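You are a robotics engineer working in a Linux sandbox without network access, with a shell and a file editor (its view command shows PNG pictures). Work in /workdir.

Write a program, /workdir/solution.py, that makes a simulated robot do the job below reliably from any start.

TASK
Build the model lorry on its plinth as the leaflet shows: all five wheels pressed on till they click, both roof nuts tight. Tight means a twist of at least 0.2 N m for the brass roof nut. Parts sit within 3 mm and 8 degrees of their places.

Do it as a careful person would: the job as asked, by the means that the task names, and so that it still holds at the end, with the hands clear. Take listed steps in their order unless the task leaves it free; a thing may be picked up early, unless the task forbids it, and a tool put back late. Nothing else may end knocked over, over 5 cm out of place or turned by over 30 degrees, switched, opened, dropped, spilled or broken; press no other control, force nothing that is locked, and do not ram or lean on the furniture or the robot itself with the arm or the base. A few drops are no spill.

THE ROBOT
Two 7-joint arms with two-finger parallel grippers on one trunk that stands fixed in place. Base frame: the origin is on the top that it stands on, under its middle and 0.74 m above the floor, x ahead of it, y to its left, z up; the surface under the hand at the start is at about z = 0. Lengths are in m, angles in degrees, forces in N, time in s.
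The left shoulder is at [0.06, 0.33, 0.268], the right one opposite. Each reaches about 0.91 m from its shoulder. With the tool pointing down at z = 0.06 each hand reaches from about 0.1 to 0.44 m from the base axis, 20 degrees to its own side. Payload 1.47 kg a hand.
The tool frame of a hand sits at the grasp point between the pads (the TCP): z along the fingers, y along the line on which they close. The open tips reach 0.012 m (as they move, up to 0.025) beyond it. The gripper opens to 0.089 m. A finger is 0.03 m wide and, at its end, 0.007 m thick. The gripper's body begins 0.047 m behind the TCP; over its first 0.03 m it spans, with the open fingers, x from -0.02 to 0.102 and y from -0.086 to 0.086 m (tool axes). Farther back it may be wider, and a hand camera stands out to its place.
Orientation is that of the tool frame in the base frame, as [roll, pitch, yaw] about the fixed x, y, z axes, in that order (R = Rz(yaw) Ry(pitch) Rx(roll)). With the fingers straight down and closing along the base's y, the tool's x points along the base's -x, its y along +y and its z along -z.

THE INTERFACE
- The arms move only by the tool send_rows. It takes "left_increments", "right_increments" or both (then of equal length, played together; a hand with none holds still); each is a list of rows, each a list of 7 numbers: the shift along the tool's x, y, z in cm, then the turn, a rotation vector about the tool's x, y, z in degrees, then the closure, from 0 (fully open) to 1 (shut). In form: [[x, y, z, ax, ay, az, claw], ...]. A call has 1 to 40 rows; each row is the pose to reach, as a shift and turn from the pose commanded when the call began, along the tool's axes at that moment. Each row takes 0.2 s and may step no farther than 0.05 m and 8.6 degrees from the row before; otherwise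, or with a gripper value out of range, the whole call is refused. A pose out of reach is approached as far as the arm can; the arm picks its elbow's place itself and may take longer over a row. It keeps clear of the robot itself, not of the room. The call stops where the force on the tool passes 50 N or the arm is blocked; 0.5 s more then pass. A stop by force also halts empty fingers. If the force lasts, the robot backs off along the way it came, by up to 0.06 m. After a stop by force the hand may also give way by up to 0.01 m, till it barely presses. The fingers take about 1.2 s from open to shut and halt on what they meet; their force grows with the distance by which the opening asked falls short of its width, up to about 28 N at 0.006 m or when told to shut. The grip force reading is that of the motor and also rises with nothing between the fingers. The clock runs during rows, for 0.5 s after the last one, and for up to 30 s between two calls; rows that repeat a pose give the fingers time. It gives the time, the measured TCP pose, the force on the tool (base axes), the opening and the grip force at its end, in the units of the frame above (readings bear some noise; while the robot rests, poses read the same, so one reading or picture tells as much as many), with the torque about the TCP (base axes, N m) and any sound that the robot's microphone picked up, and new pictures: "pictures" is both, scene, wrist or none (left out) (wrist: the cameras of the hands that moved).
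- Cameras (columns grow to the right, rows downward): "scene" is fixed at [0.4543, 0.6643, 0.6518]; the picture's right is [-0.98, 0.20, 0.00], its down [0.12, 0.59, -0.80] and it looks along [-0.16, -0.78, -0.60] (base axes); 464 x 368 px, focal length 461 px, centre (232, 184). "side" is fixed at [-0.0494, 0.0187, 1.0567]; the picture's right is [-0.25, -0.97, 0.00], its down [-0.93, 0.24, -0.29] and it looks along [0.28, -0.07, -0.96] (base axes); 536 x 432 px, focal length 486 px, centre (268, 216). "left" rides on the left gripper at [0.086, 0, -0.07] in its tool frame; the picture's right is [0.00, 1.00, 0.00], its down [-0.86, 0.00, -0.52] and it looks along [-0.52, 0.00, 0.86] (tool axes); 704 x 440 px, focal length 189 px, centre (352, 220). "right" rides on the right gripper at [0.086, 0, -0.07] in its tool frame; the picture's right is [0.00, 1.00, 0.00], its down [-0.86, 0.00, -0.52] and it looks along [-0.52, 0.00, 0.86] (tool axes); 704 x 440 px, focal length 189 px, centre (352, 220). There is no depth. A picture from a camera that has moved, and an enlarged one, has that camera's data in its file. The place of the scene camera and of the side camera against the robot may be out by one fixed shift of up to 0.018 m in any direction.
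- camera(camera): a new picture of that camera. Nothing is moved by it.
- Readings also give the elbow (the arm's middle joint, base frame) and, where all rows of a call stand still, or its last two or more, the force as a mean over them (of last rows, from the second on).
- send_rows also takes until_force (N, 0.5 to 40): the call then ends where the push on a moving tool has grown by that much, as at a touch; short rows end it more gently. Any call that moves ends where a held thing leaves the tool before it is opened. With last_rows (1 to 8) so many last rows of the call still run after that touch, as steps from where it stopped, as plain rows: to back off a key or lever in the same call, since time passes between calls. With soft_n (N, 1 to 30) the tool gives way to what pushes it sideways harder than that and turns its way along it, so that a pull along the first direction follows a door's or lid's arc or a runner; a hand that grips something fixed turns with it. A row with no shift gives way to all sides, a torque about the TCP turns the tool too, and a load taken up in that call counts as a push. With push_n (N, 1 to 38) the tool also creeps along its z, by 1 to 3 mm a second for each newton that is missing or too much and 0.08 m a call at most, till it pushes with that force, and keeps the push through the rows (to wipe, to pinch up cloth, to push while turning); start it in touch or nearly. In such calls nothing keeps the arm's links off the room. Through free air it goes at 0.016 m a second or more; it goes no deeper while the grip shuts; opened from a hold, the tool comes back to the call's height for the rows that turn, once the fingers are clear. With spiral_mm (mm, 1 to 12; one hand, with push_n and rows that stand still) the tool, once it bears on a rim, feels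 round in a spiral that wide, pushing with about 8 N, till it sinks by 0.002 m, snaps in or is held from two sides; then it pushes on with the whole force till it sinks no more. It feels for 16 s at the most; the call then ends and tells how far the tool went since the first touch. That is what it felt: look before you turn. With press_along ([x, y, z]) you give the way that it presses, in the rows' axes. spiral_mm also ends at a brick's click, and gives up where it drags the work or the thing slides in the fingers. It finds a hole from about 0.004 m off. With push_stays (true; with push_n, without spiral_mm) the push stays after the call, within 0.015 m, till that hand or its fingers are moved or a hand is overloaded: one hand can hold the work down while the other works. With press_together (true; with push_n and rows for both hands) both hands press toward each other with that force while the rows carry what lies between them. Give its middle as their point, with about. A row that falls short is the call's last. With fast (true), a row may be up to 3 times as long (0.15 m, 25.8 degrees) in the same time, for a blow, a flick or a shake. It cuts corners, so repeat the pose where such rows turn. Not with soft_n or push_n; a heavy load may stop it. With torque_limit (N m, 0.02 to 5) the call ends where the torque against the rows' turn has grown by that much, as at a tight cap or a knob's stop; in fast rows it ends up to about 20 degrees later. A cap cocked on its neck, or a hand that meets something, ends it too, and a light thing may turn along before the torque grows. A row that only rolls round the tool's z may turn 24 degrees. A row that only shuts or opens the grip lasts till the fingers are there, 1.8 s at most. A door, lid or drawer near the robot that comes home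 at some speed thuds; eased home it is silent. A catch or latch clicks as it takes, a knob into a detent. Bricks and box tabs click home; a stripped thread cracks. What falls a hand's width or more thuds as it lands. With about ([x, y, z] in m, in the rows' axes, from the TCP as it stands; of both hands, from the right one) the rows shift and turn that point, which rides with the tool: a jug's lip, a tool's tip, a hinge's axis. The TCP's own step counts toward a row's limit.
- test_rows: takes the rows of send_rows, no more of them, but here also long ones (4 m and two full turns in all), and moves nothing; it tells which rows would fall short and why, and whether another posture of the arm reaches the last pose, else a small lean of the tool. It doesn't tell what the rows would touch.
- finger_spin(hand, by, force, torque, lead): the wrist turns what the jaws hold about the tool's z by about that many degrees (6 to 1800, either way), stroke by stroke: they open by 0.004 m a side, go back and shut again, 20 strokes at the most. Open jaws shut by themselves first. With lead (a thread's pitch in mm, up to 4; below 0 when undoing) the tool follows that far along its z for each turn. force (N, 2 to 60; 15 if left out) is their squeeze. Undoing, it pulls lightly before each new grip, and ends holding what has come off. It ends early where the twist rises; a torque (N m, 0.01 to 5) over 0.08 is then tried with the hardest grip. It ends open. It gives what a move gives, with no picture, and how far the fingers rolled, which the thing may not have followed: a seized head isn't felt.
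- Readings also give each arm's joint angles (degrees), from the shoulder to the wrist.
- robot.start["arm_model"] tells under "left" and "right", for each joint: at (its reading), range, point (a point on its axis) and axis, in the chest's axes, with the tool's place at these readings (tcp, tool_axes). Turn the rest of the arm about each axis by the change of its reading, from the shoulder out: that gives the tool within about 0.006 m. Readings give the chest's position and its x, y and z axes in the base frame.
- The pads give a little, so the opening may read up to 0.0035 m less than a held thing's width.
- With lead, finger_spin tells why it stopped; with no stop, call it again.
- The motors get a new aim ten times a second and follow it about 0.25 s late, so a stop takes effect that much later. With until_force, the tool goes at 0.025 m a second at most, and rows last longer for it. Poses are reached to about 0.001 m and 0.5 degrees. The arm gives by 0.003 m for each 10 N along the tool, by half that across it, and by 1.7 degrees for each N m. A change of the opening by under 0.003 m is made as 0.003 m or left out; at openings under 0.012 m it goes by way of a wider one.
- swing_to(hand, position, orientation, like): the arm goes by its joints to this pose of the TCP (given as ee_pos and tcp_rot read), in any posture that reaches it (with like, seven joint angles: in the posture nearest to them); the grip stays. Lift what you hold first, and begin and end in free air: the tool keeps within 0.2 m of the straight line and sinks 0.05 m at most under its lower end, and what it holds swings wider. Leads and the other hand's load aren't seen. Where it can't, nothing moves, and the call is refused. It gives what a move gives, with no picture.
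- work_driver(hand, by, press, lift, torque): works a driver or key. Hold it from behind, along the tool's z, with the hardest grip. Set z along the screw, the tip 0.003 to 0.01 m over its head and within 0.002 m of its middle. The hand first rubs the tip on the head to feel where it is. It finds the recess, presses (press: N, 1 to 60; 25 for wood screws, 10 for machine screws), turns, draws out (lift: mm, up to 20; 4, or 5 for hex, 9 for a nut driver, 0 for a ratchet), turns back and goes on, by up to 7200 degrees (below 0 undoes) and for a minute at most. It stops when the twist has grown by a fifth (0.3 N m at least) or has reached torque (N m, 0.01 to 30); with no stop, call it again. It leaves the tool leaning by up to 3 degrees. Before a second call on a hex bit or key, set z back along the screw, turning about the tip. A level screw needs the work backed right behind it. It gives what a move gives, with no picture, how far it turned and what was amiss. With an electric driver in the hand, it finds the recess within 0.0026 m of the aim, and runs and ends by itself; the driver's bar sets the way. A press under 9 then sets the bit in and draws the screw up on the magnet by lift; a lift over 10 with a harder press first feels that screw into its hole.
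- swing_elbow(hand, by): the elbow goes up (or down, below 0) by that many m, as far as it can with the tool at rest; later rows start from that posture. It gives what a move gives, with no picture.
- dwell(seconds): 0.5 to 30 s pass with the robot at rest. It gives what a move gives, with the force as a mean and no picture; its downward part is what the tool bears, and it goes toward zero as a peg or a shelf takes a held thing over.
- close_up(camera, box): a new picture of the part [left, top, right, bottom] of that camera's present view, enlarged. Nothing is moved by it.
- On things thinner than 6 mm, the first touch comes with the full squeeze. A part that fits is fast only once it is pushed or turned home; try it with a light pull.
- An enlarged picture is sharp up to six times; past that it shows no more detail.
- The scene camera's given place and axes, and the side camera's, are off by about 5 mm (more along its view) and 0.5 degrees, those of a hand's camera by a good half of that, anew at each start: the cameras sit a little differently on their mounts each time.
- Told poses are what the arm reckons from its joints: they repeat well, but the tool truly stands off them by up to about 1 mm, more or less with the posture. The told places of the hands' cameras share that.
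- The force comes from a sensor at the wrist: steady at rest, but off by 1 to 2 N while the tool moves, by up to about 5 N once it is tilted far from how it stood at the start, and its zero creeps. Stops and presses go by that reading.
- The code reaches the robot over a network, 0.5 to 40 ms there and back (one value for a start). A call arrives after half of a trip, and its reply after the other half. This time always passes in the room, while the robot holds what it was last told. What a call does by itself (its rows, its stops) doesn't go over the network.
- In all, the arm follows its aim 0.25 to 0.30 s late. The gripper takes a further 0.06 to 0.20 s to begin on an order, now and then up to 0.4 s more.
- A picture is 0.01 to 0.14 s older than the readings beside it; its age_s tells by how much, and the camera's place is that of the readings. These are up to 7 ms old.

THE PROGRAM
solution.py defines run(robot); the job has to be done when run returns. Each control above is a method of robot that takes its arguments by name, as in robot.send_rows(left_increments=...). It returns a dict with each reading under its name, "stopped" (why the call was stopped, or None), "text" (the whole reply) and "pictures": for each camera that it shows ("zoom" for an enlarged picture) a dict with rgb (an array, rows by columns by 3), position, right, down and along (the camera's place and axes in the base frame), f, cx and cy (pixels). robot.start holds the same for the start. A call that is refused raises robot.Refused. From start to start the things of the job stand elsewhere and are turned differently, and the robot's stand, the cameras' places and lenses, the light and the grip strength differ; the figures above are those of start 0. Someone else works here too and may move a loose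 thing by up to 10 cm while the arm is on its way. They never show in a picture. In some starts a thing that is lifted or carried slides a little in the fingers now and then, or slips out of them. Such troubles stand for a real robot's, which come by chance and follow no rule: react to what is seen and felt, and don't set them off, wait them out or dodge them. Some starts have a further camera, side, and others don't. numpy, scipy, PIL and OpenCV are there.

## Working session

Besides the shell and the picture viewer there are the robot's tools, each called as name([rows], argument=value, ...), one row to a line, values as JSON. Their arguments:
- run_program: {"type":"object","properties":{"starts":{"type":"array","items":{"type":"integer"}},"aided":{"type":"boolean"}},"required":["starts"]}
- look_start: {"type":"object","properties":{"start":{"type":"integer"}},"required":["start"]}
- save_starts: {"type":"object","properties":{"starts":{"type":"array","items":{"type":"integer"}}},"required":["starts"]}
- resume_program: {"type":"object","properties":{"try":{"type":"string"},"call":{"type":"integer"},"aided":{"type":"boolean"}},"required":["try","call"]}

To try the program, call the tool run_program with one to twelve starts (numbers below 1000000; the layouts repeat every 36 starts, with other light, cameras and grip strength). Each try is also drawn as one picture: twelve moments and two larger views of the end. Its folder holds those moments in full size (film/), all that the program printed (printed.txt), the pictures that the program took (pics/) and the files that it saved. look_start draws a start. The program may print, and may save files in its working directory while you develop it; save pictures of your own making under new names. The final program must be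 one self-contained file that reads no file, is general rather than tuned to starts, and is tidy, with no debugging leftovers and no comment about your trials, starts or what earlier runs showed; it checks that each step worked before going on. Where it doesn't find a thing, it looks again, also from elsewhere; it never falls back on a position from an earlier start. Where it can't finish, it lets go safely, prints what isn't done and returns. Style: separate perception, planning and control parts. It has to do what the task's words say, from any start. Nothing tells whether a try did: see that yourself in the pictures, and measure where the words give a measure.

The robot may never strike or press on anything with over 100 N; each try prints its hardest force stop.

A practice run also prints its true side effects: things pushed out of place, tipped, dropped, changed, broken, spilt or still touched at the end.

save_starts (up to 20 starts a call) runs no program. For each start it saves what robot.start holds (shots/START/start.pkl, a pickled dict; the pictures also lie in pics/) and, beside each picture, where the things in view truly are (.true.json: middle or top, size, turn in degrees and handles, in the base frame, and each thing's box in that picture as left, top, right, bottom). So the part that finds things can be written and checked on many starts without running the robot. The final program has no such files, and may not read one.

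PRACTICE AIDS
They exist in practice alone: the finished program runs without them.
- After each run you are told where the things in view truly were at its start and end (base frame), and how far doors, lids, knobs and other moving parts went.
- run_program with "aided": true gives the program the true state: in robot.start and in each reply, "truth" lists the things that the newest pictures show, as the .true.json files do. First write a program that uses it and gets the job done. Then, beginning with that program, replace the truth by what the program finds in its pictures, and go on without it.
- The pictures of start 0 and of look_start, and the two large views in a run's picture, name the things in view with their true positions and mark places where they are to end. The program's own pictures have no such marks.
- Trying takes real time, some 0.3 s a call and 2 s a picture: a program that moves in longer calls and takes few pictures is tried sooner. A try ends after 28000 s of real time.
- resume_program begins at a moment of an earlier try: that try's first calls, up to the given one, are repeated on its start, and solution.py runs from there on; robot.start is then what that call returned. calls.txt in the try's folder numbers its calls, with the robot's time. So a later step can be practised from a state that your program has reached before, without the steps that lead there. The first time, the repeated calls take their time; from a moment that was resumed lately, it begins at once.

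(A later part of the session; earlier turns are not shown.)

run_program(starts=[144,151,161,172,163,164], aided=true)

```text
start 144: the program ran to its end; ended at 1658 s after 993 calls; force stops 0; side effects: none; picture: runs/038_start144/film.png
truly, at the start (base frame, m): lorry chassis middle [0.337, -0.117, 0.067], turned -73.0 degrees; small clockwork unit middle [0.314, 0.139, 0.019], turned -55.0 degrees; teal bonnet middle [0.391, 0.124, 0.016], turned 150.0 degrees; brass radiator middle [0.444, 0.222, 0.021], turned 47.0 degrees; red cab seat middle [0.261, 0.249, 0.02], turned 74.0 degrees; cream cab roof middle [0.573, -0.429, 0.005], turned 75.0 degrees; wooden load bed middle [0.443, -0.484, 0.025], turned -22.0 degrees; teal sideboard middle [0.284, -0.322, 0.024], turned -97.0 degrees; teal sideboard middle [0.32, -0.326, 0.024], turned -97.0 degrees; cream tailboard middle [0.356, -0.331, 0.024], turned -97.0 degrees; lorry wheel middle [0.136, 0.125, 0.026], turned -95.0 degrees; lorry wheel middle [0.13, 0.049, 0.026], turned -95.0 degrees; lorry wheel middle [0.182, 0.121, 0.026], turned -95.0 degrees; lorry wheel middle [0.175, 0.045, 0.026], turned -95.0 degrees; steering wheel middle [0.151, -0.14, 0.005], turned 17.0 degrees; brass roof nut middle [0.274, -0.514, 0.007], turned -177.0 degrees
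truly, at the end (base frame, m): lorry chassis middle [0.337, -0.117, 0.067], turned -73.0 degrees; small clockwork unit middle [0.314, 0.139, 0.019], turned -55.0 degrees; teal bonnet middle [0.391, 0.124, 0.016], turned 150.0 degrees; brass radiator middle [0.304, -0.013, 0.077], turned 107.0 degrees; red cab seat middle [0.261, 0.249, 0.02], turned 74.0 degrees; cream cab roof middle [0.573, -0.429, 0.005], turned 75.0 degrees; wooden load bed middle [0.627, 0.228, 0.025], turned -74.0 degrees; teal sideboard middle [0.284, -0.322, 0.024], turned -97.0 degrees; teal sideboard middle [0.32, -0.326, 0.024], turned -97.0 degrees; cream tailboard middle [0.639, 0.186, 0.02], turned 15.0 degrees; lorry wheel middle [0.136, 0.125, 0.026], turned -95.0 degrees; lorry wheel middle [0.129, 0.049, 0.026], turned -95.0 degrees; lorry wheel middle [0.182, 0.121, 0.026], turned -95.0 degrees; lorry wheel middle [0.397, -0.171, 0.045], turned 107.0 degrees; steering wheel middle [0.324, -0.075, 0.093], turned -150.0 degrees; brass roof nut middle [0.274, -0.514, 0.007], turned -177.0 degrees
At the wheel: dropped on purpose.
wheel True
At the radiator: dropped on purpose.
At the radiator: no radiator can be brought to its place.
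At the radiator: no way for the left arm.
radiator True
At the steering wheel: dropped on purpose.
steering wheel True
At the load bed: dropped on purpose.
At the load bed: the fingers missed the load bed.
At the load bed: the load bed is not where it was.
At the load bed: the load bed is not where it was.
At the load bed: the load bed is not where it was.
At the load bed: the load bed lies another way than it seemed.
At the load bed: the load bed has been moved.
At the load bed: the load bed is not where it was.
At the load bed: the load bed has been moved.
At the load bed: the load bed has been moved.
At the load bed: the load bed is not where it was.
At the load bed: the load bed is not where it was.
At the load bed: the load bed is not where it was.
At the load bed: the load bed has been moved.
load bed False
At the tailboard: the load bed is not to be found.
At the tailboard: the fingers missed the load bed.
At the tailboard: dropped on purpose.
tailboard True
Not done: wheel, wheel, wheel, clockwork unit, bonnet, seat, load bed, sideboard, sideboard, roof, nut, nut.

start 151: the program ran to its end; ended at 1964 s after 935 calls; force stops 0; side effects: none; picture: runs/038_start151/film.png
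truly, at the start (base frame, m): lorry chassis middle [0.37, -0.39, 0.067], turned 77.0 degrees; small clockwork unit middle [0.442, -0.14, 0.019], turned 22.0 degrees; teal bonnet middle [0.585, -0.103, 0.016], turned 147.0 degrees; brass radiator middle [0.309, -0.19, 0.021], turned -74.0 degrees; red cab seat middle [0.502, -0.349, 0.02], turned -106.0 degrees; cream cab roof middle [0.499, -0.46, 0.005], turned -94.0 degrees; wooden load bed middle [0.389, -0.719, 0.025], turned 98.0 degrees; teal sideboard middle [0.177, -0.619, 0.024], turned -110.0 degrees; teal sideboard middle [0.211, -0.632, 0.024], turned -110.0 degrees; cream tailboard middle [0.244, -0.644, 0.024], turned -110.0 degrees; lorry wheel middle [0.158, -0.138, 0.026], turned -78.0 degrees; lorry wheel middle [0.174, -0.212, 0.026], turned -78.0 degrees; lorry wheel middle [0.203, -0.128, 0.026], turned -78.0 degrees; lorry wheel middle [0.219, -0.202, 0.026], turned -78.0 degrees; steering wheel middle [0.431, -0.08, 0.005], turned 59.0 degrees; brass roof nut middle [0.236, -0.433, 0.007], turned -96.0 degrees
truly, at the end (base frame, m): lorry chassis middle [0.37, -0.39, 0.067], turned 77.0 degrees; small clockwork unit middle [0.442, -0.14, 0.019], turned 22.0 degrees; teal bonnet middle [0.585, -0.103, 0.016], turned 147.0 degrees; brass radiator middle [0.383, -0.333, 0.067], turned 81.0 degrees; red cab seat middle [0.502, -0.349, 0.02], turned -106.0 degrees; cream cab roof middle [0.499, -0.46, 0.005], turned -94.0 degrees; wooden load bed middle [0.389, -0.719, 0.025], turned 98.0 degrees; teal sideboard middle [0.177, -0.619, 0.024], turned -110.0 degrees; teal sideboard middle [0.211, -0.632, 0.024], turned -110.0 degrees; cream tailboard middle [0.244, -0.644, 0.024], turned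 -110.0 degrees; lorry wheel middle [0.158, -0.137, 0.026], turned -78.0 degrees; lorry wheel middle [0.174, -0.212, 0.026], turned -78.0 degrees; lorry wheel middle [0.346, -0.312, 0.045], turned 77.0 degrees; lorry wheel middle [0.219, -0.202, 0.026], turned -78.0 degrees; steering wheel middle [0.36, -0.433, 0.093], turned 33.0 degrees; brass roof nut middle [0.236, -0.433, 0.007], turned -96.0 degrees
At the wheel: dropped on purpose.
At the wheel: the wheel rack is not where it was.
At the wheel: the wheel rack is not where it was.
wheel True
At the radiator: dropped on purpose.
At the radiator: the radiator has been moved.
At the radiator: the radiator is not where it was.
At the radiator: the radiator is not where it was.
At the radiator: the radiator has been moved.
At the radiator: the radiator is not where it was.
At the radiator: the radiator has been moved.
At the radiator: no radiator can be brought to its place.
At the radiator: the radiator has been moved.
At the radiator: the radiator has been moved.
At the radiator: the radiator is not where it was.
At the radiator: the radiator has been moved.
At the radiator: the radiator is not where it was.
At the radiator: the radiator is not where it was.
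radiator False
At the steering wheel: dropped on purpose.
At the steering wheel: the right hand did not arrive: stopped in row 2 (right hand): the force on the tool changed by as much as was asked; the commanded pose now lies on the row's line, as far along as the tool got.
At the steering wheel: the right hand did not arrive: stopped in row 2 (right hand): the force on the tool changed by as much as was asked; the commanded pose now lies on the row's line, as far along as the tool got.
At the steering wheel: the right hand did not arrive: stopped in row 2 (right hand): the force on the tool changed by as much as was asked; the commanded pose now lies on the row's line, as far along as the tool got.
At the steering wheel: the right hand did not arrive: stopped in row 2 (right hand): the force on the tool changed by as much as was asked; the commanded pose now lies on the row's line, as far along as the tool got.
At the steering wheel: the right hand did not arrive: stopped in row 2 (right hand): the force on the tool changed by as much as was asked; the commanded pose now lies on the row's line, as far along as the tool got.
steering wheel True
Not done: wheel, wheel, wheel, clockwork unit, radiator, bonnet, seat, load bed, tailboard, sideboard, sideboard, roof, nut, nut.

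start 161: the program ran to its end; ended at 2246 s after 1136 calls; force stops 0; side effects: none; picture: runs/038_start161/film.png
truly, at the start (base frame, m): lorry chassis middle [0.385, -0.077, 0.067], turned -94.0 degrees; small clockwork unit middle [0.214, -0.066, 0.019], turned 54.0 degrees; teal bonnet middle [0.496, -0.012, 0.016], turned -105.0 degrees; brass radiator middle [0.079, 0.057, 0.021], turned -73.0 degrees; red cab seat middle [0.279, 0.028, 0.02], turned 17.0 degrees; cream cab roof middle [0.456, 0.12, 0.005], turned 105.0 degrees; wooden load bed middle [0.101, -0.111, 0.025], turned 96.0 degrees; teal sideboard middle [0.259, -0.317, 0.024], turned -86.0 degrees; teal sideboard middle [0.295, -0.315, 0.024], turned -86.0 degrees; cream tailboard middle [0.331, -0.312, 0.024], turned -86.0 degrees; lorry wheel middle [0.253, 0.268, 0.026], turned -99.0 degrees; lorry wheel middle [0.241, 0.193, 0.026], turned -99.0 degrees; lorry wheel middle [0.298, 0.262, 0.026], turned -99.0 degrees; lorry wheel middle [0.287, 0.186, 0.026], turned -99.0 degrees; steering wheel middle [0.492, -0.165, 0.005], turned -88.0 degrees; brass roof nut middle [0.651, -0.32, 0.007], turned -89.0 degrees
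truly, at the end (base frame, m): lorry chassis middle [0.386, -0.079, 0.067], turned -95.0 degrees; small clockwork unit middle [0.392, 0.003, 0.075], turned 85.0 degrees; teal bonnet middle [0.392, 0.004, 0.072], turned -94.0 degrees; brass radiator middle [0.079, 0.057, 0.021], turned -73.0 degrees; red cab seat middle [0.387, -0.071, 0.076], turned -94.0 degrees; cream cab roof middle [0.365, -0.044, 0.108], turned 27.0 degrees; wooden load bed middle [0.381, -0.142, 0.081], turned -94.0 degrees; teal sideboard middle [0.43, -0.303, 0.003], turned 75.0 degrees; teal sideboard middle [0.295, -0.315, 0.024], turned -86.0 degrees; cream tailboard middle [0.331, -0.312, 0.024], turned -86.0 degrees; lorry wheel middle [0.252, 0.265, 0.026], turned -99.0 degrees; lorry wheel middle [0.241, 0.19, 0.026], turned -99.0 degrees; lorry wheel middle [0.298, 0.26, 0.026], turned -99.0 degrees; lorry wheel middle [0.351, 0.007, 0.045], turned -95.0 degrees; steering wheel middle [0.492, -0.165, 0.005], turned -88.0 degrees; brass roof nut middle [0.579, -0.338, 0.007], turned 27.0 degrees
At the wheel: dropped on purpose.
At the wheel: the wheel is not where it was.
wheel True
At the clockwork unit: dropped on purpose.
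At the clockwork unit: the clockwork unit lies another way than it seemed.
At the clockwork unit: the clockwork unit lies another way than it seemed.
At the clockwork unit: the clockwork unit slipped from the left hand.
At the clockwork unit: the clockwork unit lies another way than it seemed.
At the clockwork unit: the clockwork unit lies another way than it seemed.
clockwork unit True
At the bonnet: no bonnet can be brought to its place.
At the bonnet: dropped on purpose.
bonnet True
At the seat: dropped on purpose.
seat True
At the load bed: dropped on purpose.
load bed True
At the sideboard: dropped on purpose.
At the sideboard: no sideboard can be brought to its place.
sideboard False
At the roof: dropped on purpose.
At the roof: the roof has been moved.
At the roof: the roof has been moved.
At the roof: the roof has been moved.
At the roof: the roof has been moved.
At the roof: the roof has been moved.
At the roof: the roof has been moved.
At the roof: the roof has been moved.
At the roof: no way for the right arm.
At the roof: no way for the left arm.
At the roof: the right hand cannot get down there.
At the roof: no way for the right arm.
At the roof: no way for the left arm.
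At the roof: no roof can be brought to its place.
roof False
Not done: wheel, wheel, wheel, radiator, steering wheel, tailboard, sideboard, sideboard, roof, nut, nut.

start 172: the program ran to its end; ended at 1050 s after 715 calls; force stops 0; side effects: none; picture: runs/038_start172/film.png
truly, at the start (base frame, m): lorry chassis middle [0.282, -0.041, 0.067], turned -2.0 degrees; small clockwork unit middle [0.483, -0.001, 0.019], turned 65.0 degrees; teal bonnet middle [0.279, 0.084, 0.016], turned 77.0 degrees; brass radiator middle [0.169, 0.301, 0.021], turned -166.0 degrees; red cab seat middle [0.41, 0.235, 0.02], turned -2.0 degrees; cream cab roof middle [0.431, -0.189, 0.005], turned 99.0 degrees; wooden load bed middle [0.536, -0.352, 0.025], turned -141.0 degrees; teal sideboard middle [0.276, -0.28, 0.024], turned -94.0 degrees; teal sideboard middle [0.312, -0.282, 0.024], turned -94.0 degrees; cream tailboard middle [0.348, -0.285, 0.024], turned -94.0 degrees; lorry wheel middle [0.164, 0.214, 0.026], turned -89.0 degrees; lorry wheel middle [0.165, 0.138, 0.026], turned -89.0 degrees; lorry wheel middle [0.21, 0.215, 0.026], turned -89.0 degrees; lorry wheel middle [0.211, 0.139, 0.026], turned -89.0 degrees; steering wheel middle [0.457, 0.069, 0.005], turned 174.0 degrees; brass roof nut middle [0.272, -0.173, 0.007], turned 51.0 degrees
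truly, at the end (base frame, m): lorry chassis middle [0.282, -0.041, 0.067], turned -2.0 degrees; small clockwork unit middle [0.199, -0.038, 0.075], turned -2.0 degrees; teal bonnet middle [0.2, -0.038, 0.072], turned -2.0 degrees; brass radiator middle [0.169, 0.301, 0.021], turned -166.0 degrees; red cab seat middle [0.274, -0.04, 0.076], turned -2.0 degrees; cream cab roof middle [0.255, -0.04, 0.119], turned -92.0 degrees; wooden load bed middle [0.345, -0.043, 0.081], turned -2.0 degrees; teal sideboard middle [0.316, -0.198, 0.003], turned -67.0 degrees; teal sideboard middle [0.312, -0.282, 0.024], turned -94.0 degrees; cream tailboard middle [0.348, -0.285, 0.024], turned -94.0 degrees; lorry wheel middle [0.164, 0.214, 0.026], turned -89.0 degrees; lorry wheel middle [0.165, 0.138, 0.026], turned -89.0 degrees; lorry wheel middle [0.21, 0.215, 0.026], turned -89.0 degrees; lorry wheel middle [0.198, -0.08, 0.045], turned 178.0 degrees; steering wheel middle [0.457, 0.069, 0.005], turned 174.0 degrees; brass roof nut middle [0.272, -0.173, 0.007], turned 51.0 degrees
At the wheel: dropped on purpose.
wheel True
At the clockwork unit: dropped on purpose.
At the clockwork unit: the clockwork unit lies another way than it seemed.
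clockwork unit True
At the bonnet: dropped on purpose.
bonnet True
At the seat: dropped on purpose.
seat True
At the load bed: dropped on purpose.
load bed True
At the sideboard: dropped on purpose.
At the sideboard: no sideboard can be brought to its place.
At the sideboard: the sideboard has been moved.
sideboard False
At the roof: dropped on purpose.
roof True
At the nut: dropped on purpose.
nut True
Not done: wheel, wheel, wheel, radiator, steering wheel, tailboard, sideboard, sideboard, nut.

start 163: the simulator could not run this start; take another

start 164: the program ran to its end; ended at 1519 s after 937 calls; force stops 0; side effects: none; picture: runs/038_start164/film.png
truly, at the start (base frame, m): lorry chassis middle [0.223, -0.155, 0.067], turned 54.0 degrees; small clockwork unit middle [0.447, 0.165, 0.019], turned -149.0 degrees; teal bonnet middle [0.555, 0.187, 0.016], turned -76.0 degrees; brass radiator middle [0.474, -0.109, 0.021], turned -137.0 degrees; red cab seat middle [0.141, 0.179, 0.02], turned 49.0 degrees; cream cab roof middle [0.459, -0.286, 0.005], turned -13.0 degrees; wooden load bed middle [0.524, -0.47, 0.025], turned -152.0 degrees; teal sideboard middle [0.299, -0.445, 0.024], turned -74.0 degrees; teal sideboard middle [0.334, -0.435, 0.024], turned -74.0 degrees; cream tailboard middle [0.368, -0.425, 0.024], turned -74.0 degrees; lorry wheel middle [0.315, 0.104, 0.026], turned -72.0 degrees; lorry wheel middle [0.339, 0.032, 0.026], turned -72.0 degrees; lorry wheel middle [0.359, 0.118, 0.026], turned -72.0 degrees; lorry wheel middle [0.383, 0.046, 0.026], turned -72.0 degrees; steering wheel middle [0.418, -0.144, 0.005], turned -47.0 degrees; brass roof nut middle [0.396, -0.548, 0.007], turned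 -55.0 degrees
truly, at the end (base frame, m): lorry chassis middle [0.262, -0.134, 0.067], turned 68.0 degrees; small clockwork unit middle [0.232, -0.211, 0.075], turned 68.0 degrees; teal bonnet middle [0.231, -0.212, 0.072], turned 68.0 degrees; brass radiator middle [0.489, -0.095, 0.006], turned 54.0 degrees; red cab seat middle [0.26, -0.141, 0.076], turned 68.0 degrees; cream cab roof middle [0.155, -0.368, 0.005], turned -123.0 degrees; wooden load bed middle [0.286, -0.074, 0.081], turned 68.0 degrees; teal sideboard middle [0.304, -0.089, 0.076], turned 68.0 degrees; teal sideboard middle [0.335, -0.435, 0.024], turned -75.0 degrees; cream tailboard middle [0.369, -0.425, 0.024], turned -75.0 degrees; lorry wheel middle [0.27, -0.227, 0.045], turned -112.0 degrees; lorry wheel middle [0.339, 0.032, 0.026], turned -72.0 degrees; lorry wheel middle [0.359, 0.118, 0.026], turned -72.0 degrees; lorry wheel middle [0.383, 0.046, 0.026], turned -72.0 degrees; steering wheel middle [0.47, -0.166, 0.005], turned 108.0 degrees; brass roof nut middle [0.277, -0.169, 0.136], turned 67.0 degrees
At the wheel: dropped on purpose.
At the wheel: the radiator has been moved.
wheel True
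At the clockwork unit: the radiator has been moved.
At the clockwork unit: the clockwork unit slipped from the left hand.
At the clockwork unit: dropped on purpose.
At the clockwork unit: the clockwork unit lies another way than it seemed.
At the clockwork unit: the clockwork unit is not where it was.
At the clockwork unit: the fingers missed the clockwork unit.
At the clockwork unit: the clockwork unit lies another way than it seemed.
At the clockwork unit: the clockwork unit lies another way than it seemed.
clockwork unit True
At the bonnet: the bonnet slipped from the left hand.
At the bonnet: dropped on purpose.
bonnet True
At the seat: the right hand cannot get down there.
At the seat: the right hand cannot get down there.
At the seat: the right hand cannot get down there.
At the seat: dropped on purpose.
seat True
At the load bed: dropped on purpose.
At the load bed: the right hand did not arrive: stopped in row 3 (right hand): the force on the tool changed by as much as was asked; the commanded pose now lies on the row's line, as far along as the tool got.
At the load bed: the steering wheel has been moved.
At the load bed: the load bed lies another way than it seemed.
load bed True
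At the sideboard: dropped on purpose.
sideboard True
At the roof: dropped on purpose.
At the roof: no roof can be brought to its place.
At the roof: no roof can be brought to its place.
At the roof: the right hand cannot get down there.
At the roof: the right hand cannot get down there.
At the roof: no roof can be brought to its place.
At the roof: the left hand cannot get down there.
At the roof: the left hand cannot get down there.
At the roof: the left hand cannot get down there.
At the roof: the left hand cannot get down there.
At the roof: no roof can be brought to its place.
roof False
At the nut: dropped on purpose.
nut True
Not done: wheel, wheel, wheel, radiator, steering wheel, tailboard, sideboard, roof, nut.
```

```bash
cd /workdir; ls; wc -l src/*.py
```

```text
brief.py
dev_tools.py
ed.py
exp
lab.py
log.txt
mk.sh
mont.py
off.py
old_solution.py
pics
runs
shots
solution.py
src
src_036
src_037
src_old
start0
v
   300 src/a_geometry.py
   144 src/b1_shapes.py
    56 src/b2_robot.py
   306 src/b3_kit.py
   243 src/c1_edges.py
    98 src/c2_search.py
    81 src/c3_room.py
   243 src/c4_bench.py
   103 src/d1_kinematics.py
   251 src/d2_reach.py
   407 src/d3_planner.py
   229 src/e1_arm.py
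   122 src/f1_scout.py
   273 src/f2_fitter.py
   149 src/f3_builder.py
  3005 total
```

```bash
cd /workdir; cat src/f3_builder.py src/f1_scout.py
```

```text
class Builder:
    """Works through the leaflet, and mends what goes wrong on the way."""

    ACTIONS = 24

    def __init__(self, robot):
        self.arms = [Arm(robot, side) for side in ("left", "right")]
        self.bench = Bench()
        self.reach = Reach(self.bench, self.arms)
        self.planner = Planner(self.bench, self.reach)
        self.arranger = Arranger(self.bench, self.reach, self.planner)
        self.pilot = Pilot(self.arms, self.reach)
        self.scout = Scout(self.bench, self.reach, self.pilot)
        self.fitter = Fitter(self.bench, self.planner, self.pilot, self.scout)
        self.fastener = Fastener(self.bench, self.planner, self.pilot, self.scout)
        self.fitted = {}
        self.site = None
        self.towed = False
        self.tries_in_hand = 0

    @property
    def remaining(self):
        return [step for step in LEAFLET if step not in self.fitted]

    @property
    def clicks(self):
        return sum(arm.clicks for arm in self.arms)

    def build(self):
        if self.bench.room.field is None:
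            self.scout.survey()
        for step in self.remaining:
            trace("step", self, step)
            if not self.carry_out(step):
                break
        self.finish()

    def carry_out(self, step):
        """Keep at a step till it is done, each time another way; at a dead end, with less room asked for the arms."""
        self.reach.shunned, self.reach.barred, self.reach.slack = [], [], 0.0
        clicks = self.clicks
        for _ in range(self.ACTIONS):
            try:
                if self.advance(step, clicks):
                    return True
            except Setback as setback:
                print(f"At the {step.kind.name}: {setback}.")
                trace("setback", self, setback)
                if isinstance(setback, DeadEnd):
                    self.think_again(step)
                elif not isinstance(setback, Upset) and self.arms[0].stand:
                    (self.reach.barred if isinstance(setback, Barred) else self.reach.shunned).append(self.arms[0].stand)
                if self.reach.slack > 16 * MM:
                    break
        return False

    def think_again(self, step):
        """Ask for less room, and doubt both the site of the chassis and the poses of parts that have strayed."""
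        self.reach.slack += 5 * MM
        self.site = None
        for part in self.bench.standing:
            if part.stray and part.kind is step.kind:
                part.mark()
                part.lose()

    def advance(self, step, clicks):
        """Do the next thing that a step needs, from whatever state. Tells whether the step is done."""
        self.scout.search({step.kind, step.bearer, *BASES} if self.reach.slack else ())
        self.bench.level()
        if self.bench.bearer(step) not in self.bench.placed:
            raise DeadEnd(f"the {step.bearer.name} is not to be found")
        if arm := next((arm for arm in self.arms if arm.held), None):
            self.get_rid(arm, step)
        elif move := self.mend_site():
            self.perform(move)
        elif part := self.bench.occupant(step):
            return self.make_fast(step, part, clicks)
        else:
            self.perform(self.fetching(step))
        return False

    def perform(self, move):
        self.tries_in_hand = 0
        self.fitter.bring(move)
        self.towed |= move.part.kind is WHEEL_RACK

    def mend_site(self):
        """A move toward a better site for the chassis, if it has come to stand where the arms cannot work on it."""
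        if self.site is not None and np.less(gap(self.site, self.bench.chassis.pose), (0.02, 10 * DEG)).all():
            return None
        move = self.arranger.better_site(self.remaining)
        self.site = None if move else self.bench.chassis.pose
        return move

    def fetching(self, step):
        """The next move toward having a part in a step's place. A rack is drawn aside once at most."""
        loose = [part for part in self.bench.placed if part.kind not in BASES and part not in self.fitted.values()]
        if move := self.arranger.tidying(loose, step):
            return move
        parts = [part for part in loose if part.kind is step.kind]
        move = self.planner.next_move(parts, step)
        rack = self.bench.all(WHEEL_RACK)[0]
        if (not move or move.cost > 2.2) and not self.towed and any(part.bearer is rack for part in parts):
            move = self.arranger.towing(rack) or move
        move = move or next(filter(None, map(self.arranger.clearing, parts)), None)
        if not move and self.reach.slack:
            move = next(filter(None, (self.arranger.dragging(part) for part in parts if part.stray)), None)
        if move is None:
            raise DeadEnd(f"no {step.kind.name} can be brought to its place")
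        return move

    def get_rid(self, arm, step=None):
        """Go on with a part that a setback has left in the hand: two more tries at its place, then a stop for it."""
        again = step and arm.held.kind is step.kind and self.planner.putting(arm, step)
        places = [step] * 2 * bool(again) + list(self.planner.stowing(arm))
        if not places:
            raise DeadEnd(f"nowhere to put the {arm.held.kind.name}")
        self.tries_in_hand += 1
        self.fitter.set_down(arm, places[min(self.tries_in_hand, len(places)) - 1])

    def make_fast(self, step, part, clicks):
        if step.kind is NUT:
            self.fastener.screw(step, part)
        elif step.kind in (WHEEL, STEERING_WHEEL):
            if self.clicks == clicks:
                (self.fastener.squeeze if step.kind is WHEEL else self.fastener.press)(step, part)
            if self.clicks == clicks:
                raise Setback(f"the {step.kind.name} has not clicked")
        part.put(part.kind.nearest(step.pose(), part.mounting), part.bearer)
        self.fitted[step] = part
        return True

    def finish(self):
        """Put down what is still held, take the hands away and tell what is not done."""
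        for arm in list(self.arms):
            for action in (self.get_rid, self.fitter.let_go, self.pilot.park):
                try:
                    if arm.held or action == self.pilot.park:
                        action(arm)
                except Setback as setback:
                    print(f"At the end: {setback}.")
        names = [step.kind.name for step in self.remaining]
        print("Not done: " + ", ".join(names) + "." if names else "The lorry is built.")


def run(robot):
    Builder(robot).build()


# ======================================================================================
# The job
# ======================================================================================

def frame(thing, margin=8 * MM):
    """Points that a picture has to take in to show a thing."""
    corners = carry(thing.pose, thing.kind.shape.corners)
    return np.vstack([corners + offset for offset in cuboid((0, 0, 0), margin)])


class Scout:
    """Finds the things, at the start and whenever one is not where it was."""

    FIRST_LOOKS = ((0.3, 0.08), (0.3, -0.33))
    MORE_LOOKS = ((0.5, -0.15), (0.25, -0.55), (0.5, -0.5), (0.16, -0.05), (0.5, 0.2), *FIRST_LOOKS)

    def __init__(self, bench, reach, pilot):
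        self.bench = bench
        self.reach = reach
        self.pilot = pilot
        self.vantages = []
        self.searches = 0

    def survey(self):
        """Map the room from above, and go on looking until the whole kit is found."""
        for spot in self.FIRST_LOOKS:
            for stand in list(itertools.islice(self.reach.lookouts(np.r_[spot, 0]), 3)):
                self.look_from(stand)
        self.bench.room.settle()
        self.search()
        self.look_behind(self.bench.standing)

    def search(self, needed=()):
        """Look for what is newly lost, and anew for kinds that are needed: where it was last seen, then all over."""
        sought = [thing for thing in self.bench.lost if not thing.sought or thing.kind in needed]
        last_seen = [thing.last_seen[:2, 3] for thing in sought if thing.last_seen is not None]
        aside = turn(Z, 2.4 * self.searches) @ X * (0.07 if self.searches else 0)
        self.searches += bool(sought)
        for spot in (*last_seen, *self.MORE_LOOKS) if sought else ():
            for stand in list(itertools.islice(self.reach.lookouts(np.r_[spot, 0] + aside), 3)):
                if any(thing.mounting is None for thing in sought):
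                    self.look_from(stand)
                    self.bench.room.settle()
        for thing in sought:
            thing.sought = True
        self.look_behind([thing for thing in sought if thing in self.bench.standing])

    def look_behind(self, things):
        """Look from above things that stand near something tall, then from beyond that: it may leave the hand room."""
        for thing, distances in itertools.product(things, ([0], [0.26, 0.2, 0.14])):
            crest = self.bench.room.crest(thing.middle, thing.kind.shape.radius + 0.075)
            if crest is not None:
                outward = unit((crest - thing.middle) * [1, 1, 0])
                spots = [thing.middle * [1, 1, 0] + distance * outward for distance in distances]
                if all(np.linalg.norm(spots[0] - other) > 0.08 for other in self.vantages):
                    self.vantages.append(spots[0])
                    any(map(self.look_from, itertools.islice(self.reach.vantages(spots, outward), 3)))
                    self.bench.room.settle()

    def look_from(self, stand):
        """Scan the table from a stand. Tells whether the hand got there."""
        try:
            self.pilot.travel(stand)
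        except Setback:
            return False
        self.scan(stand.arm)
        return True

    def scan(self, arm):
        if not arm.calibrated and not arm.held:
            arm.calibrate()
        view = arm.look()
        self.bench.forget_moved(view)
        closer = []
        for points in self.bench.strangers(view):
            done = any(each.focal > 3 * view.focal and each.inside(each.project(points)).all() for each in closer)
            if self.bench.lost and not done and not self.bench.explains(view, points.mean(0)):
                closer.append(arm.look_at(points))
                self.bench.identify(closer[-1])
        for thing in self.bench.lost:
            self.try_haunts(arm, view, thing)
        for part in self.bench.fallen:
            for points in self.bench.signs(view, part.kind):
                if part.mounting is None:
                    self.bench.rummage(arm.look_at(np.vstack([points, points.mean(0) + 2 * (points - points.mean(0))])), part)
        self.bench.map_room(view)

    def try_haunts(self, arm, view, thing):
        """See whether a lost thing is in or on another one after all, where it makes no patch of its own."""
        for mounting, bearer in thing.haunts:
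            if bearer is None or bearer in self.bench.placed:
                thing.put(mounting, bearer)
                vacant = all(np.linalg.norm(other.middle - thing.middle) > 5 * MM for other in self.bench.all(thing.kind)
                             if other in self.bench.placed and other is not thing)
                if vacant and view.inside(view.project(thing.middle), 60):
                    if self.bench.measure(arm.look_at(frame(thing)), thing, ASKEW if bearer else LOOSE, needed=0.48):
                        return
                thing.put(None)

    def glance(self, arm):
        """Make sure, before the hand goes down, that nothing round it has been moved."""
        if moved := self.bench.forget_moved(arm.look()):
            raise Upset(f"the {moved[0].kind.name} has been moved")

    def inspect(self, arm, part, spread):
        """Take a close look at a part that has to be there, and at what it rests on."""
        view = arm.look_at(frame(part, (25 if part.bearer else 8) * MM))
        if part.bearer:
            self.bench.measure(view, part.root, LOOSE)
        if part.stray and self.bench.reconsider(view, part):
            raise Upset(f"the {part.kind.name} lies another way than it seemed")
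        flat = not part.bearer and part.kind.levelled(part.pose) is not part.pose
        self.check(view, part, LOOSE if flat else spread)

    def check(self, view, thing, spread):
        """Measure a thing that has to be there."""
        if not self.bench.measure(view, thing, spread):
            thing.mark()
            thing.lose()
            raise Setback(f"the {thing.kind.name} is not where it was")
```

```bash
cd /workdir; cat src/c4_bench.py
```

```text
# How far a pose may be off what is known of it: shifts and turns.
LOOSE = np.array([4 * MM, 4 * MM, 0.6 * MM, 0.4 * DEG, 0.4 * DEG, 5 * DEG])
SEATED = np.array([1.5 * MM, 1.5 * MM, 2.5 * MM, 2 * DEG, 2 * DEG, 3 * DEG])
ASKEW = np.array([2 * MM, 2 * MM, 2.5 * MM, 8 * DEG, 8 * DEG, 8 * DEG])
PINNED = np.array([0.5 * MM, 0.5 * MM, 0.3 * MM, 0.2 * DEG, 0.2 * DEG, 0.8 * DEG])
GRIPPED = np.array([0.6 * MM, 0.3 * MM, 0.7 * MM, 0.4 * DEG, 0.5 * DEG, 0.4 * DEG])
SLIPPED = np.array([3 * MM, 0.4 * MM, 6 * MM, 1 * DEG, 12 * DEG, 1 * DEG])


class Bench:
    """All that is known of the kit and of the room."""

    def __init__(self):
        self.things = [Thing(kind) for kind in KIT]
        self.room = Room()
        self.chassis = self.all(CHASSIS)[0]
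        for slot in SLOTS:
            self.things.append(Thing(slot.kind))
            self.things[-1].put(slot.pose(), self.bearer(slot))

    def all(self, kind):
        return [thing for thing in self.things if thing.kind is kind]

    @property
    def lost(self):
        return [thing for thing in self.things if thing.mounting is None]

    @property
    def fallen(self):
        """The lost parts that may lie any way up."""
        return [thing for thing in self.lost if thing.stray]

    @property
    def placed(self):
        return [thing for thing in self.things if thing.root.mounting is not None]

    @property
    def standing(self):
        return [thing for thing in self.placed if thing.bearer is None]

    def bearer(self, place):
        return self.all(place.bearer)[0] if place.bearer else None

    def where(self, place, out=0.0):
        return self.bearer(place).pose @ place.pose(out) if place.bearer else place.pose(out)

    def goal(self, place, part, out=0.0):
        """A part's pose so far out of a place, turned as little as can be from how it is now."""
        return part.kind.nearest(self.where(place, out), part.pose)

    def misfit(self, place, part):
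        """How far a part is out along the way into a place, how far off that way, and how far turned."""
        goal = self.goal(place, part)
        way = unit(self.where(place, 1.0)[:3, 3] - goal[:3, 3])
        shift = part.pose[:3, 3] - goal[:3, 3]
        tilt = np.arccos(np.clip(goal[:3, 2] @ part.pose[:3, 2], -1, 1))
        return shift @ way, np.linalg.norm(np.cross(shift, way)), tilt if part.kind.turns > 2 else gap(goal, part.pose)[1]

    def occupant(self, place):
        """The part that sits in a place, or that waits there to be made fast."""
        for part in self.bearer(place).load:
            if part.kind is place.kind and part in self.placed:
                out, aside, turned = self.misfit(place, part)
                if -4 * MM < out < (2.8 + 2 * place.short) * MM and aside < 2.8 * MM and turned < (7 + 2.5 * place.short) * DEG:
                    return part
        return None

    @staticmethod
    @contextmanager
    def supposing(mountings):
        """Take some things to have other mountings for a while; with None, a thing is taken to be away."""
        kept = {thing: thing.mounting for thing in mountings}
        for thing in kept:
            thing.mounting = mountings[thing]
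        yield
        for thing in kept:
            thing.mounting = kept[thing]

    def level(self):
        for thing in self.standing:
            thing.pose = thing.kind.levelled(thing.pose)

    def drawn(self, without=()):
        return [(thing.kind.shape, thing.pose) for thing in self.placed if thing not in without]

    def surface(self, near, without=(), within=0.16):
        """Points all over the things round a point."""
        points = np.vstack([np.zeros((0, 3))] + [carry(where, shape.surface) for shape, where in self.drawn(without)
                                                 if np.linalg.norm(where[:3, 3] - near) < within + 2 * shape.radius])
        return points[np.linalg.norm(points - near, axis=1) < within]

    def _stage(self, view, thing):
        """Tell a view what may hide a thing and its load from it."""
        view.blockers = [(*view.hand, -1.5 * MM)] + [
            (shape, where, 0.5 * MM) for shape, where in self.drawn(thing.family)
            if np.linalg.norm(where[:3, 3] - thing.pose[:3, 3]) < 0.06 + shape.radius + thing.kind.shape.radius]

    def _accept(self, view, thing, fit, needed):
        """Take over a fitted pose if edges, silhouette and colour all bear it out."""
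        missing, likeness = view.missing(thing.whole, fit.pose), view.likeness(thing.kind, fit.pose)
        trace("measure", thing, fit, missing, likeness)
        mirrored = 0.3 if thing.kind is CHASSIS and fit.support > 0.4 else 0.02
        discoloured = likeness < 0.15 and fit.support < 0.7 and not thing.load
        if fit.support < needed or missing > 0.002 / thing.whole.radius + mirrored or discoloured:
            return False
        thing.pose = fit.pose
        return True

    def measure(self, view, thing, spread, needed=0.33):
        """Bring a thing's pose up to date from a view. Tells whether it was found near where it was taken to be."""
        self._stage(view, thing)
        shape, guess = thing.whole, thing.pose if thing.bearer else thing.kind.levelled(thing.pose)
        fit = follow(view, shape, guess, spread)
        fit.pose = settle_depth(view, shape, guess, fit.pose, spread)
        return self._accept(view, thing, fit, needed)

    def reconsider(self, view, part):
        """Try the other ways of lying for which a part may have been mistaken. Tells whether one is clearly better."""
        def rated(guess):
            fit = follow(view, shape, guess, ASKEW)
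            where = settle_depth(view, shape, guess, fit.pose, ASKEW)
            return Fit(where, fit.support - view.missing(shape, where))

        self._stage(view, part)
        shape, flat = part.kind.shape, part.kind.levelled(part.pose) is not part.pose
        guesses = [part.pose @ double for double in part.kind.doubles]
        guesses = [Ground(np.zeros((0, 3)), view.camera[:3, 3]).lodge(shape, guess) for guess in guesses] if flat else guesses
        best = max(map(rated, guesses), key=lambda fit: fit.support, default=None)
        trace("reconsider", part.kind.name, best and best.support, rated(part.pose).support)
        if better := best and best.support > max(rated(part.pose).support + 0.04, 0.4):
            part.put(best.pose)
        return better

    def shows(self, view, thing, points=50):
        """Whether a view shows enough of a thing, if that is where it is taken to be, to tell."""
        self._stage(view, thing)
        return len(view.edges(thing.whole, thing.pose)[0]) > points

    def measure_fitted(self, view, part):
        """Find a fitted part within the play of its pins."""
        part.mounting = part.anchor
        self.measure(view, part, PINNED)

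    def measure_held(self, view, part):
        """Find a part in the hand: as it was gripped, unless the view clearly shows that it has slid."""
        if not self.shows(view, part, 20):
            return True
        shape, axes, gripped = part.whole, part.bearer.pose[:3, :3], part.bearer.pose @ part.anchor
        ways = [axes[:, 2], *([unit(Z - axes[2, 1] * axes[:, 1])] if axes[2, 2] > -0.9 else [])]
        starts = [shifted(gripped, slide * MM * way) for way in ways for slide in (-8, -4, 4, 8)]
        fit, *rivals = (fit_edges(view, shape, start, GRIPPED, 1.2 * MM, axes) for start in (gripped, *starts))
        if max(each.support for each in (fit, *rivals)) < 0.36:
            rivals.append(track(view, shape, gripped, SLIPPED, axes))
        best = max(rivals, key=lambda rival: rival.support)
        if best.support < fit.support + 0.05:
            return self._accept(view, part, fit, 0.3)
        if found := self._accept(view, part, best, 0.35):
            part.anchor = part.mounting
        return found

    def forget_moved(self, view):
        """Give up the poses of things where a wide view shows the bare table instead. Tells which."""
        moved = []
        for thing in self.standing:
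            core = view.core(thing.whole, thing.pose, 5 * MM)
            if np.count_nonzero(core & view.open_table) > max(0.015 * np.count_nonzero(core), 12):
                trace("forgot", thing.kind.name)
                thing.mark()
                thing.lose()
                moved.append(thing)
        return moved

    def _foreign(self, view):
        """The patches of a view that neither the table nor known things account for, each with what may hide more of it."""
        hidden = view.covered(self.drawn() + [view.hand], 3 * MM)
        return [(patch, hidden) for patch in find_patches(view, ~view.bare & ~hidden)]

    def _tinged(self, view, kind):
        """The same for patches of a kind's colours, also before things of other colours, that border on what is known."""
        alike = [thing for thing in self.placed if set(thing.kind.colours.split()) & set(kind.colours.split())]
        hidden = view.covered([(thing.kind.shape, thing.pose) for thing in alike] + [view.hand], 2 * MM)
        known = ndimage.binary_dilation(view.open_table | view.covered(self.drawn(), 0), iterations=4)
        return [(patch, hidden) for patch in find_patches(view, view.showing(kind) & ~hidden) if (patch & known).any()]

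    def _framed(self, view, patches, largest):
        """For those patches of a wide view that are not too large or too far off, points that frame them."""
        for patch, _ in patches:
            pixels = np.argwhere(patch)[:, ::-1]
            middle, size = (pixels.min(0) + pixels.max(0)) / 2, np.ptp(pixels, axis=0)
            spot = view.on_level(middle, 0.01)
            if size.max() * view.pixel_size(spot) < largest and unit(spot - view.camera[:3, 3])[2] < -0.55:
                yield view.camera[:3, 3] + view.rays(middle + np.outer([-1, 1], 0.62 * size + 5))

    def strangers(self, view):
        """Frames round what may be things not yet known."""
        return list(self._framed(view, self._foreign(view), 0.45))

    def signs(self, view, kind):
        """Frames round what may be a fallen part of a kind."""
        return list(self._framed(view, self._tinged(view, kind) + self._foreign(view), 2.8 * kind.shape.radius))

    def explains(self, view, point):
        """Whether a known thing covers the pixel of a point."""
        column, row = np.rint(view.project(point)).astype(int)
        return view.covered(self.drawn(), 2 * MM)[row, column]

    def identify(self, view):
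        """Give a pose to each lost thing that a close view clearly shows. One lost since the start is upright."""
        view.blockers = [(*view.hand, -1.5 * MM)]
        for patch, hidden in self._foreign(view):
            fits = {}
            for kind, thing in {thing.kind: thing for thing in self.lost}.items():
                if view.showing(kind)[patch].mean() > 0.15 and unit(view.rays(centroid(patch)))[2] < -0.5:
                    rests = kind.rests if thing in self.fallen else kind.rests[:1]
                    fits[thing] = recognise(view, patch, hidden, thing.whole, rests)
            trace("identify", fits)
            *_, second, first = sorted([0.3, 0, *(fit.support for fit in fits.values())])
            best = max(fits, key=lambda thing: fits[thing].support, default=None)
            if first > 0.55 or first > 0.3 and second <= max(0.3, 0.6 * first) and best not in self.fallen:
                best.put(fits[best].pose)

    def rummage(self, view, part):
        """Give a pose to a fallen part if a close view shows it, on or against whatever it may be."""
        view.blockers = [(*view.hand, -1.5 * MM)] + [(shape, where, 2 * MM) for shape, where in self.drawn()]
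        ground = Ground(self.surface(view.on_level(view.size / 2, 0.02), within=0.25), view.camera[:3, 3])
        for patch, hidden in self._tinged(view, part.kind) + self._foreign(view):
            area = patch.sum() * view.pixel_size(view.on_level(centroid(patch), 0.02)) ** 2
            if 0.2 < area / part.kind.shape.radius**2 < 4.5 and view.showing(part.kind)[patch].mean() > 0.25:
                fit = recognise_askew(view, patch, hidden, part.kind, ground)
                trace("identify", {part: fit})
                if fit.support > (0.45 if self.room.was_bare(carry(fit.pose, part.kind.shape.middle)) else 0.66):
                    return part.put(fit.pose)

    def map_room(self, view):
        self.room.carve(view, view.open_table | view.covered(self.drawn(), 5 * MM) & ~view.covered([view.hand], 0))
        for thing in self.standing:
            self.room.clear(thing.corners, 0.025)


def trace(*details):
    pass
```

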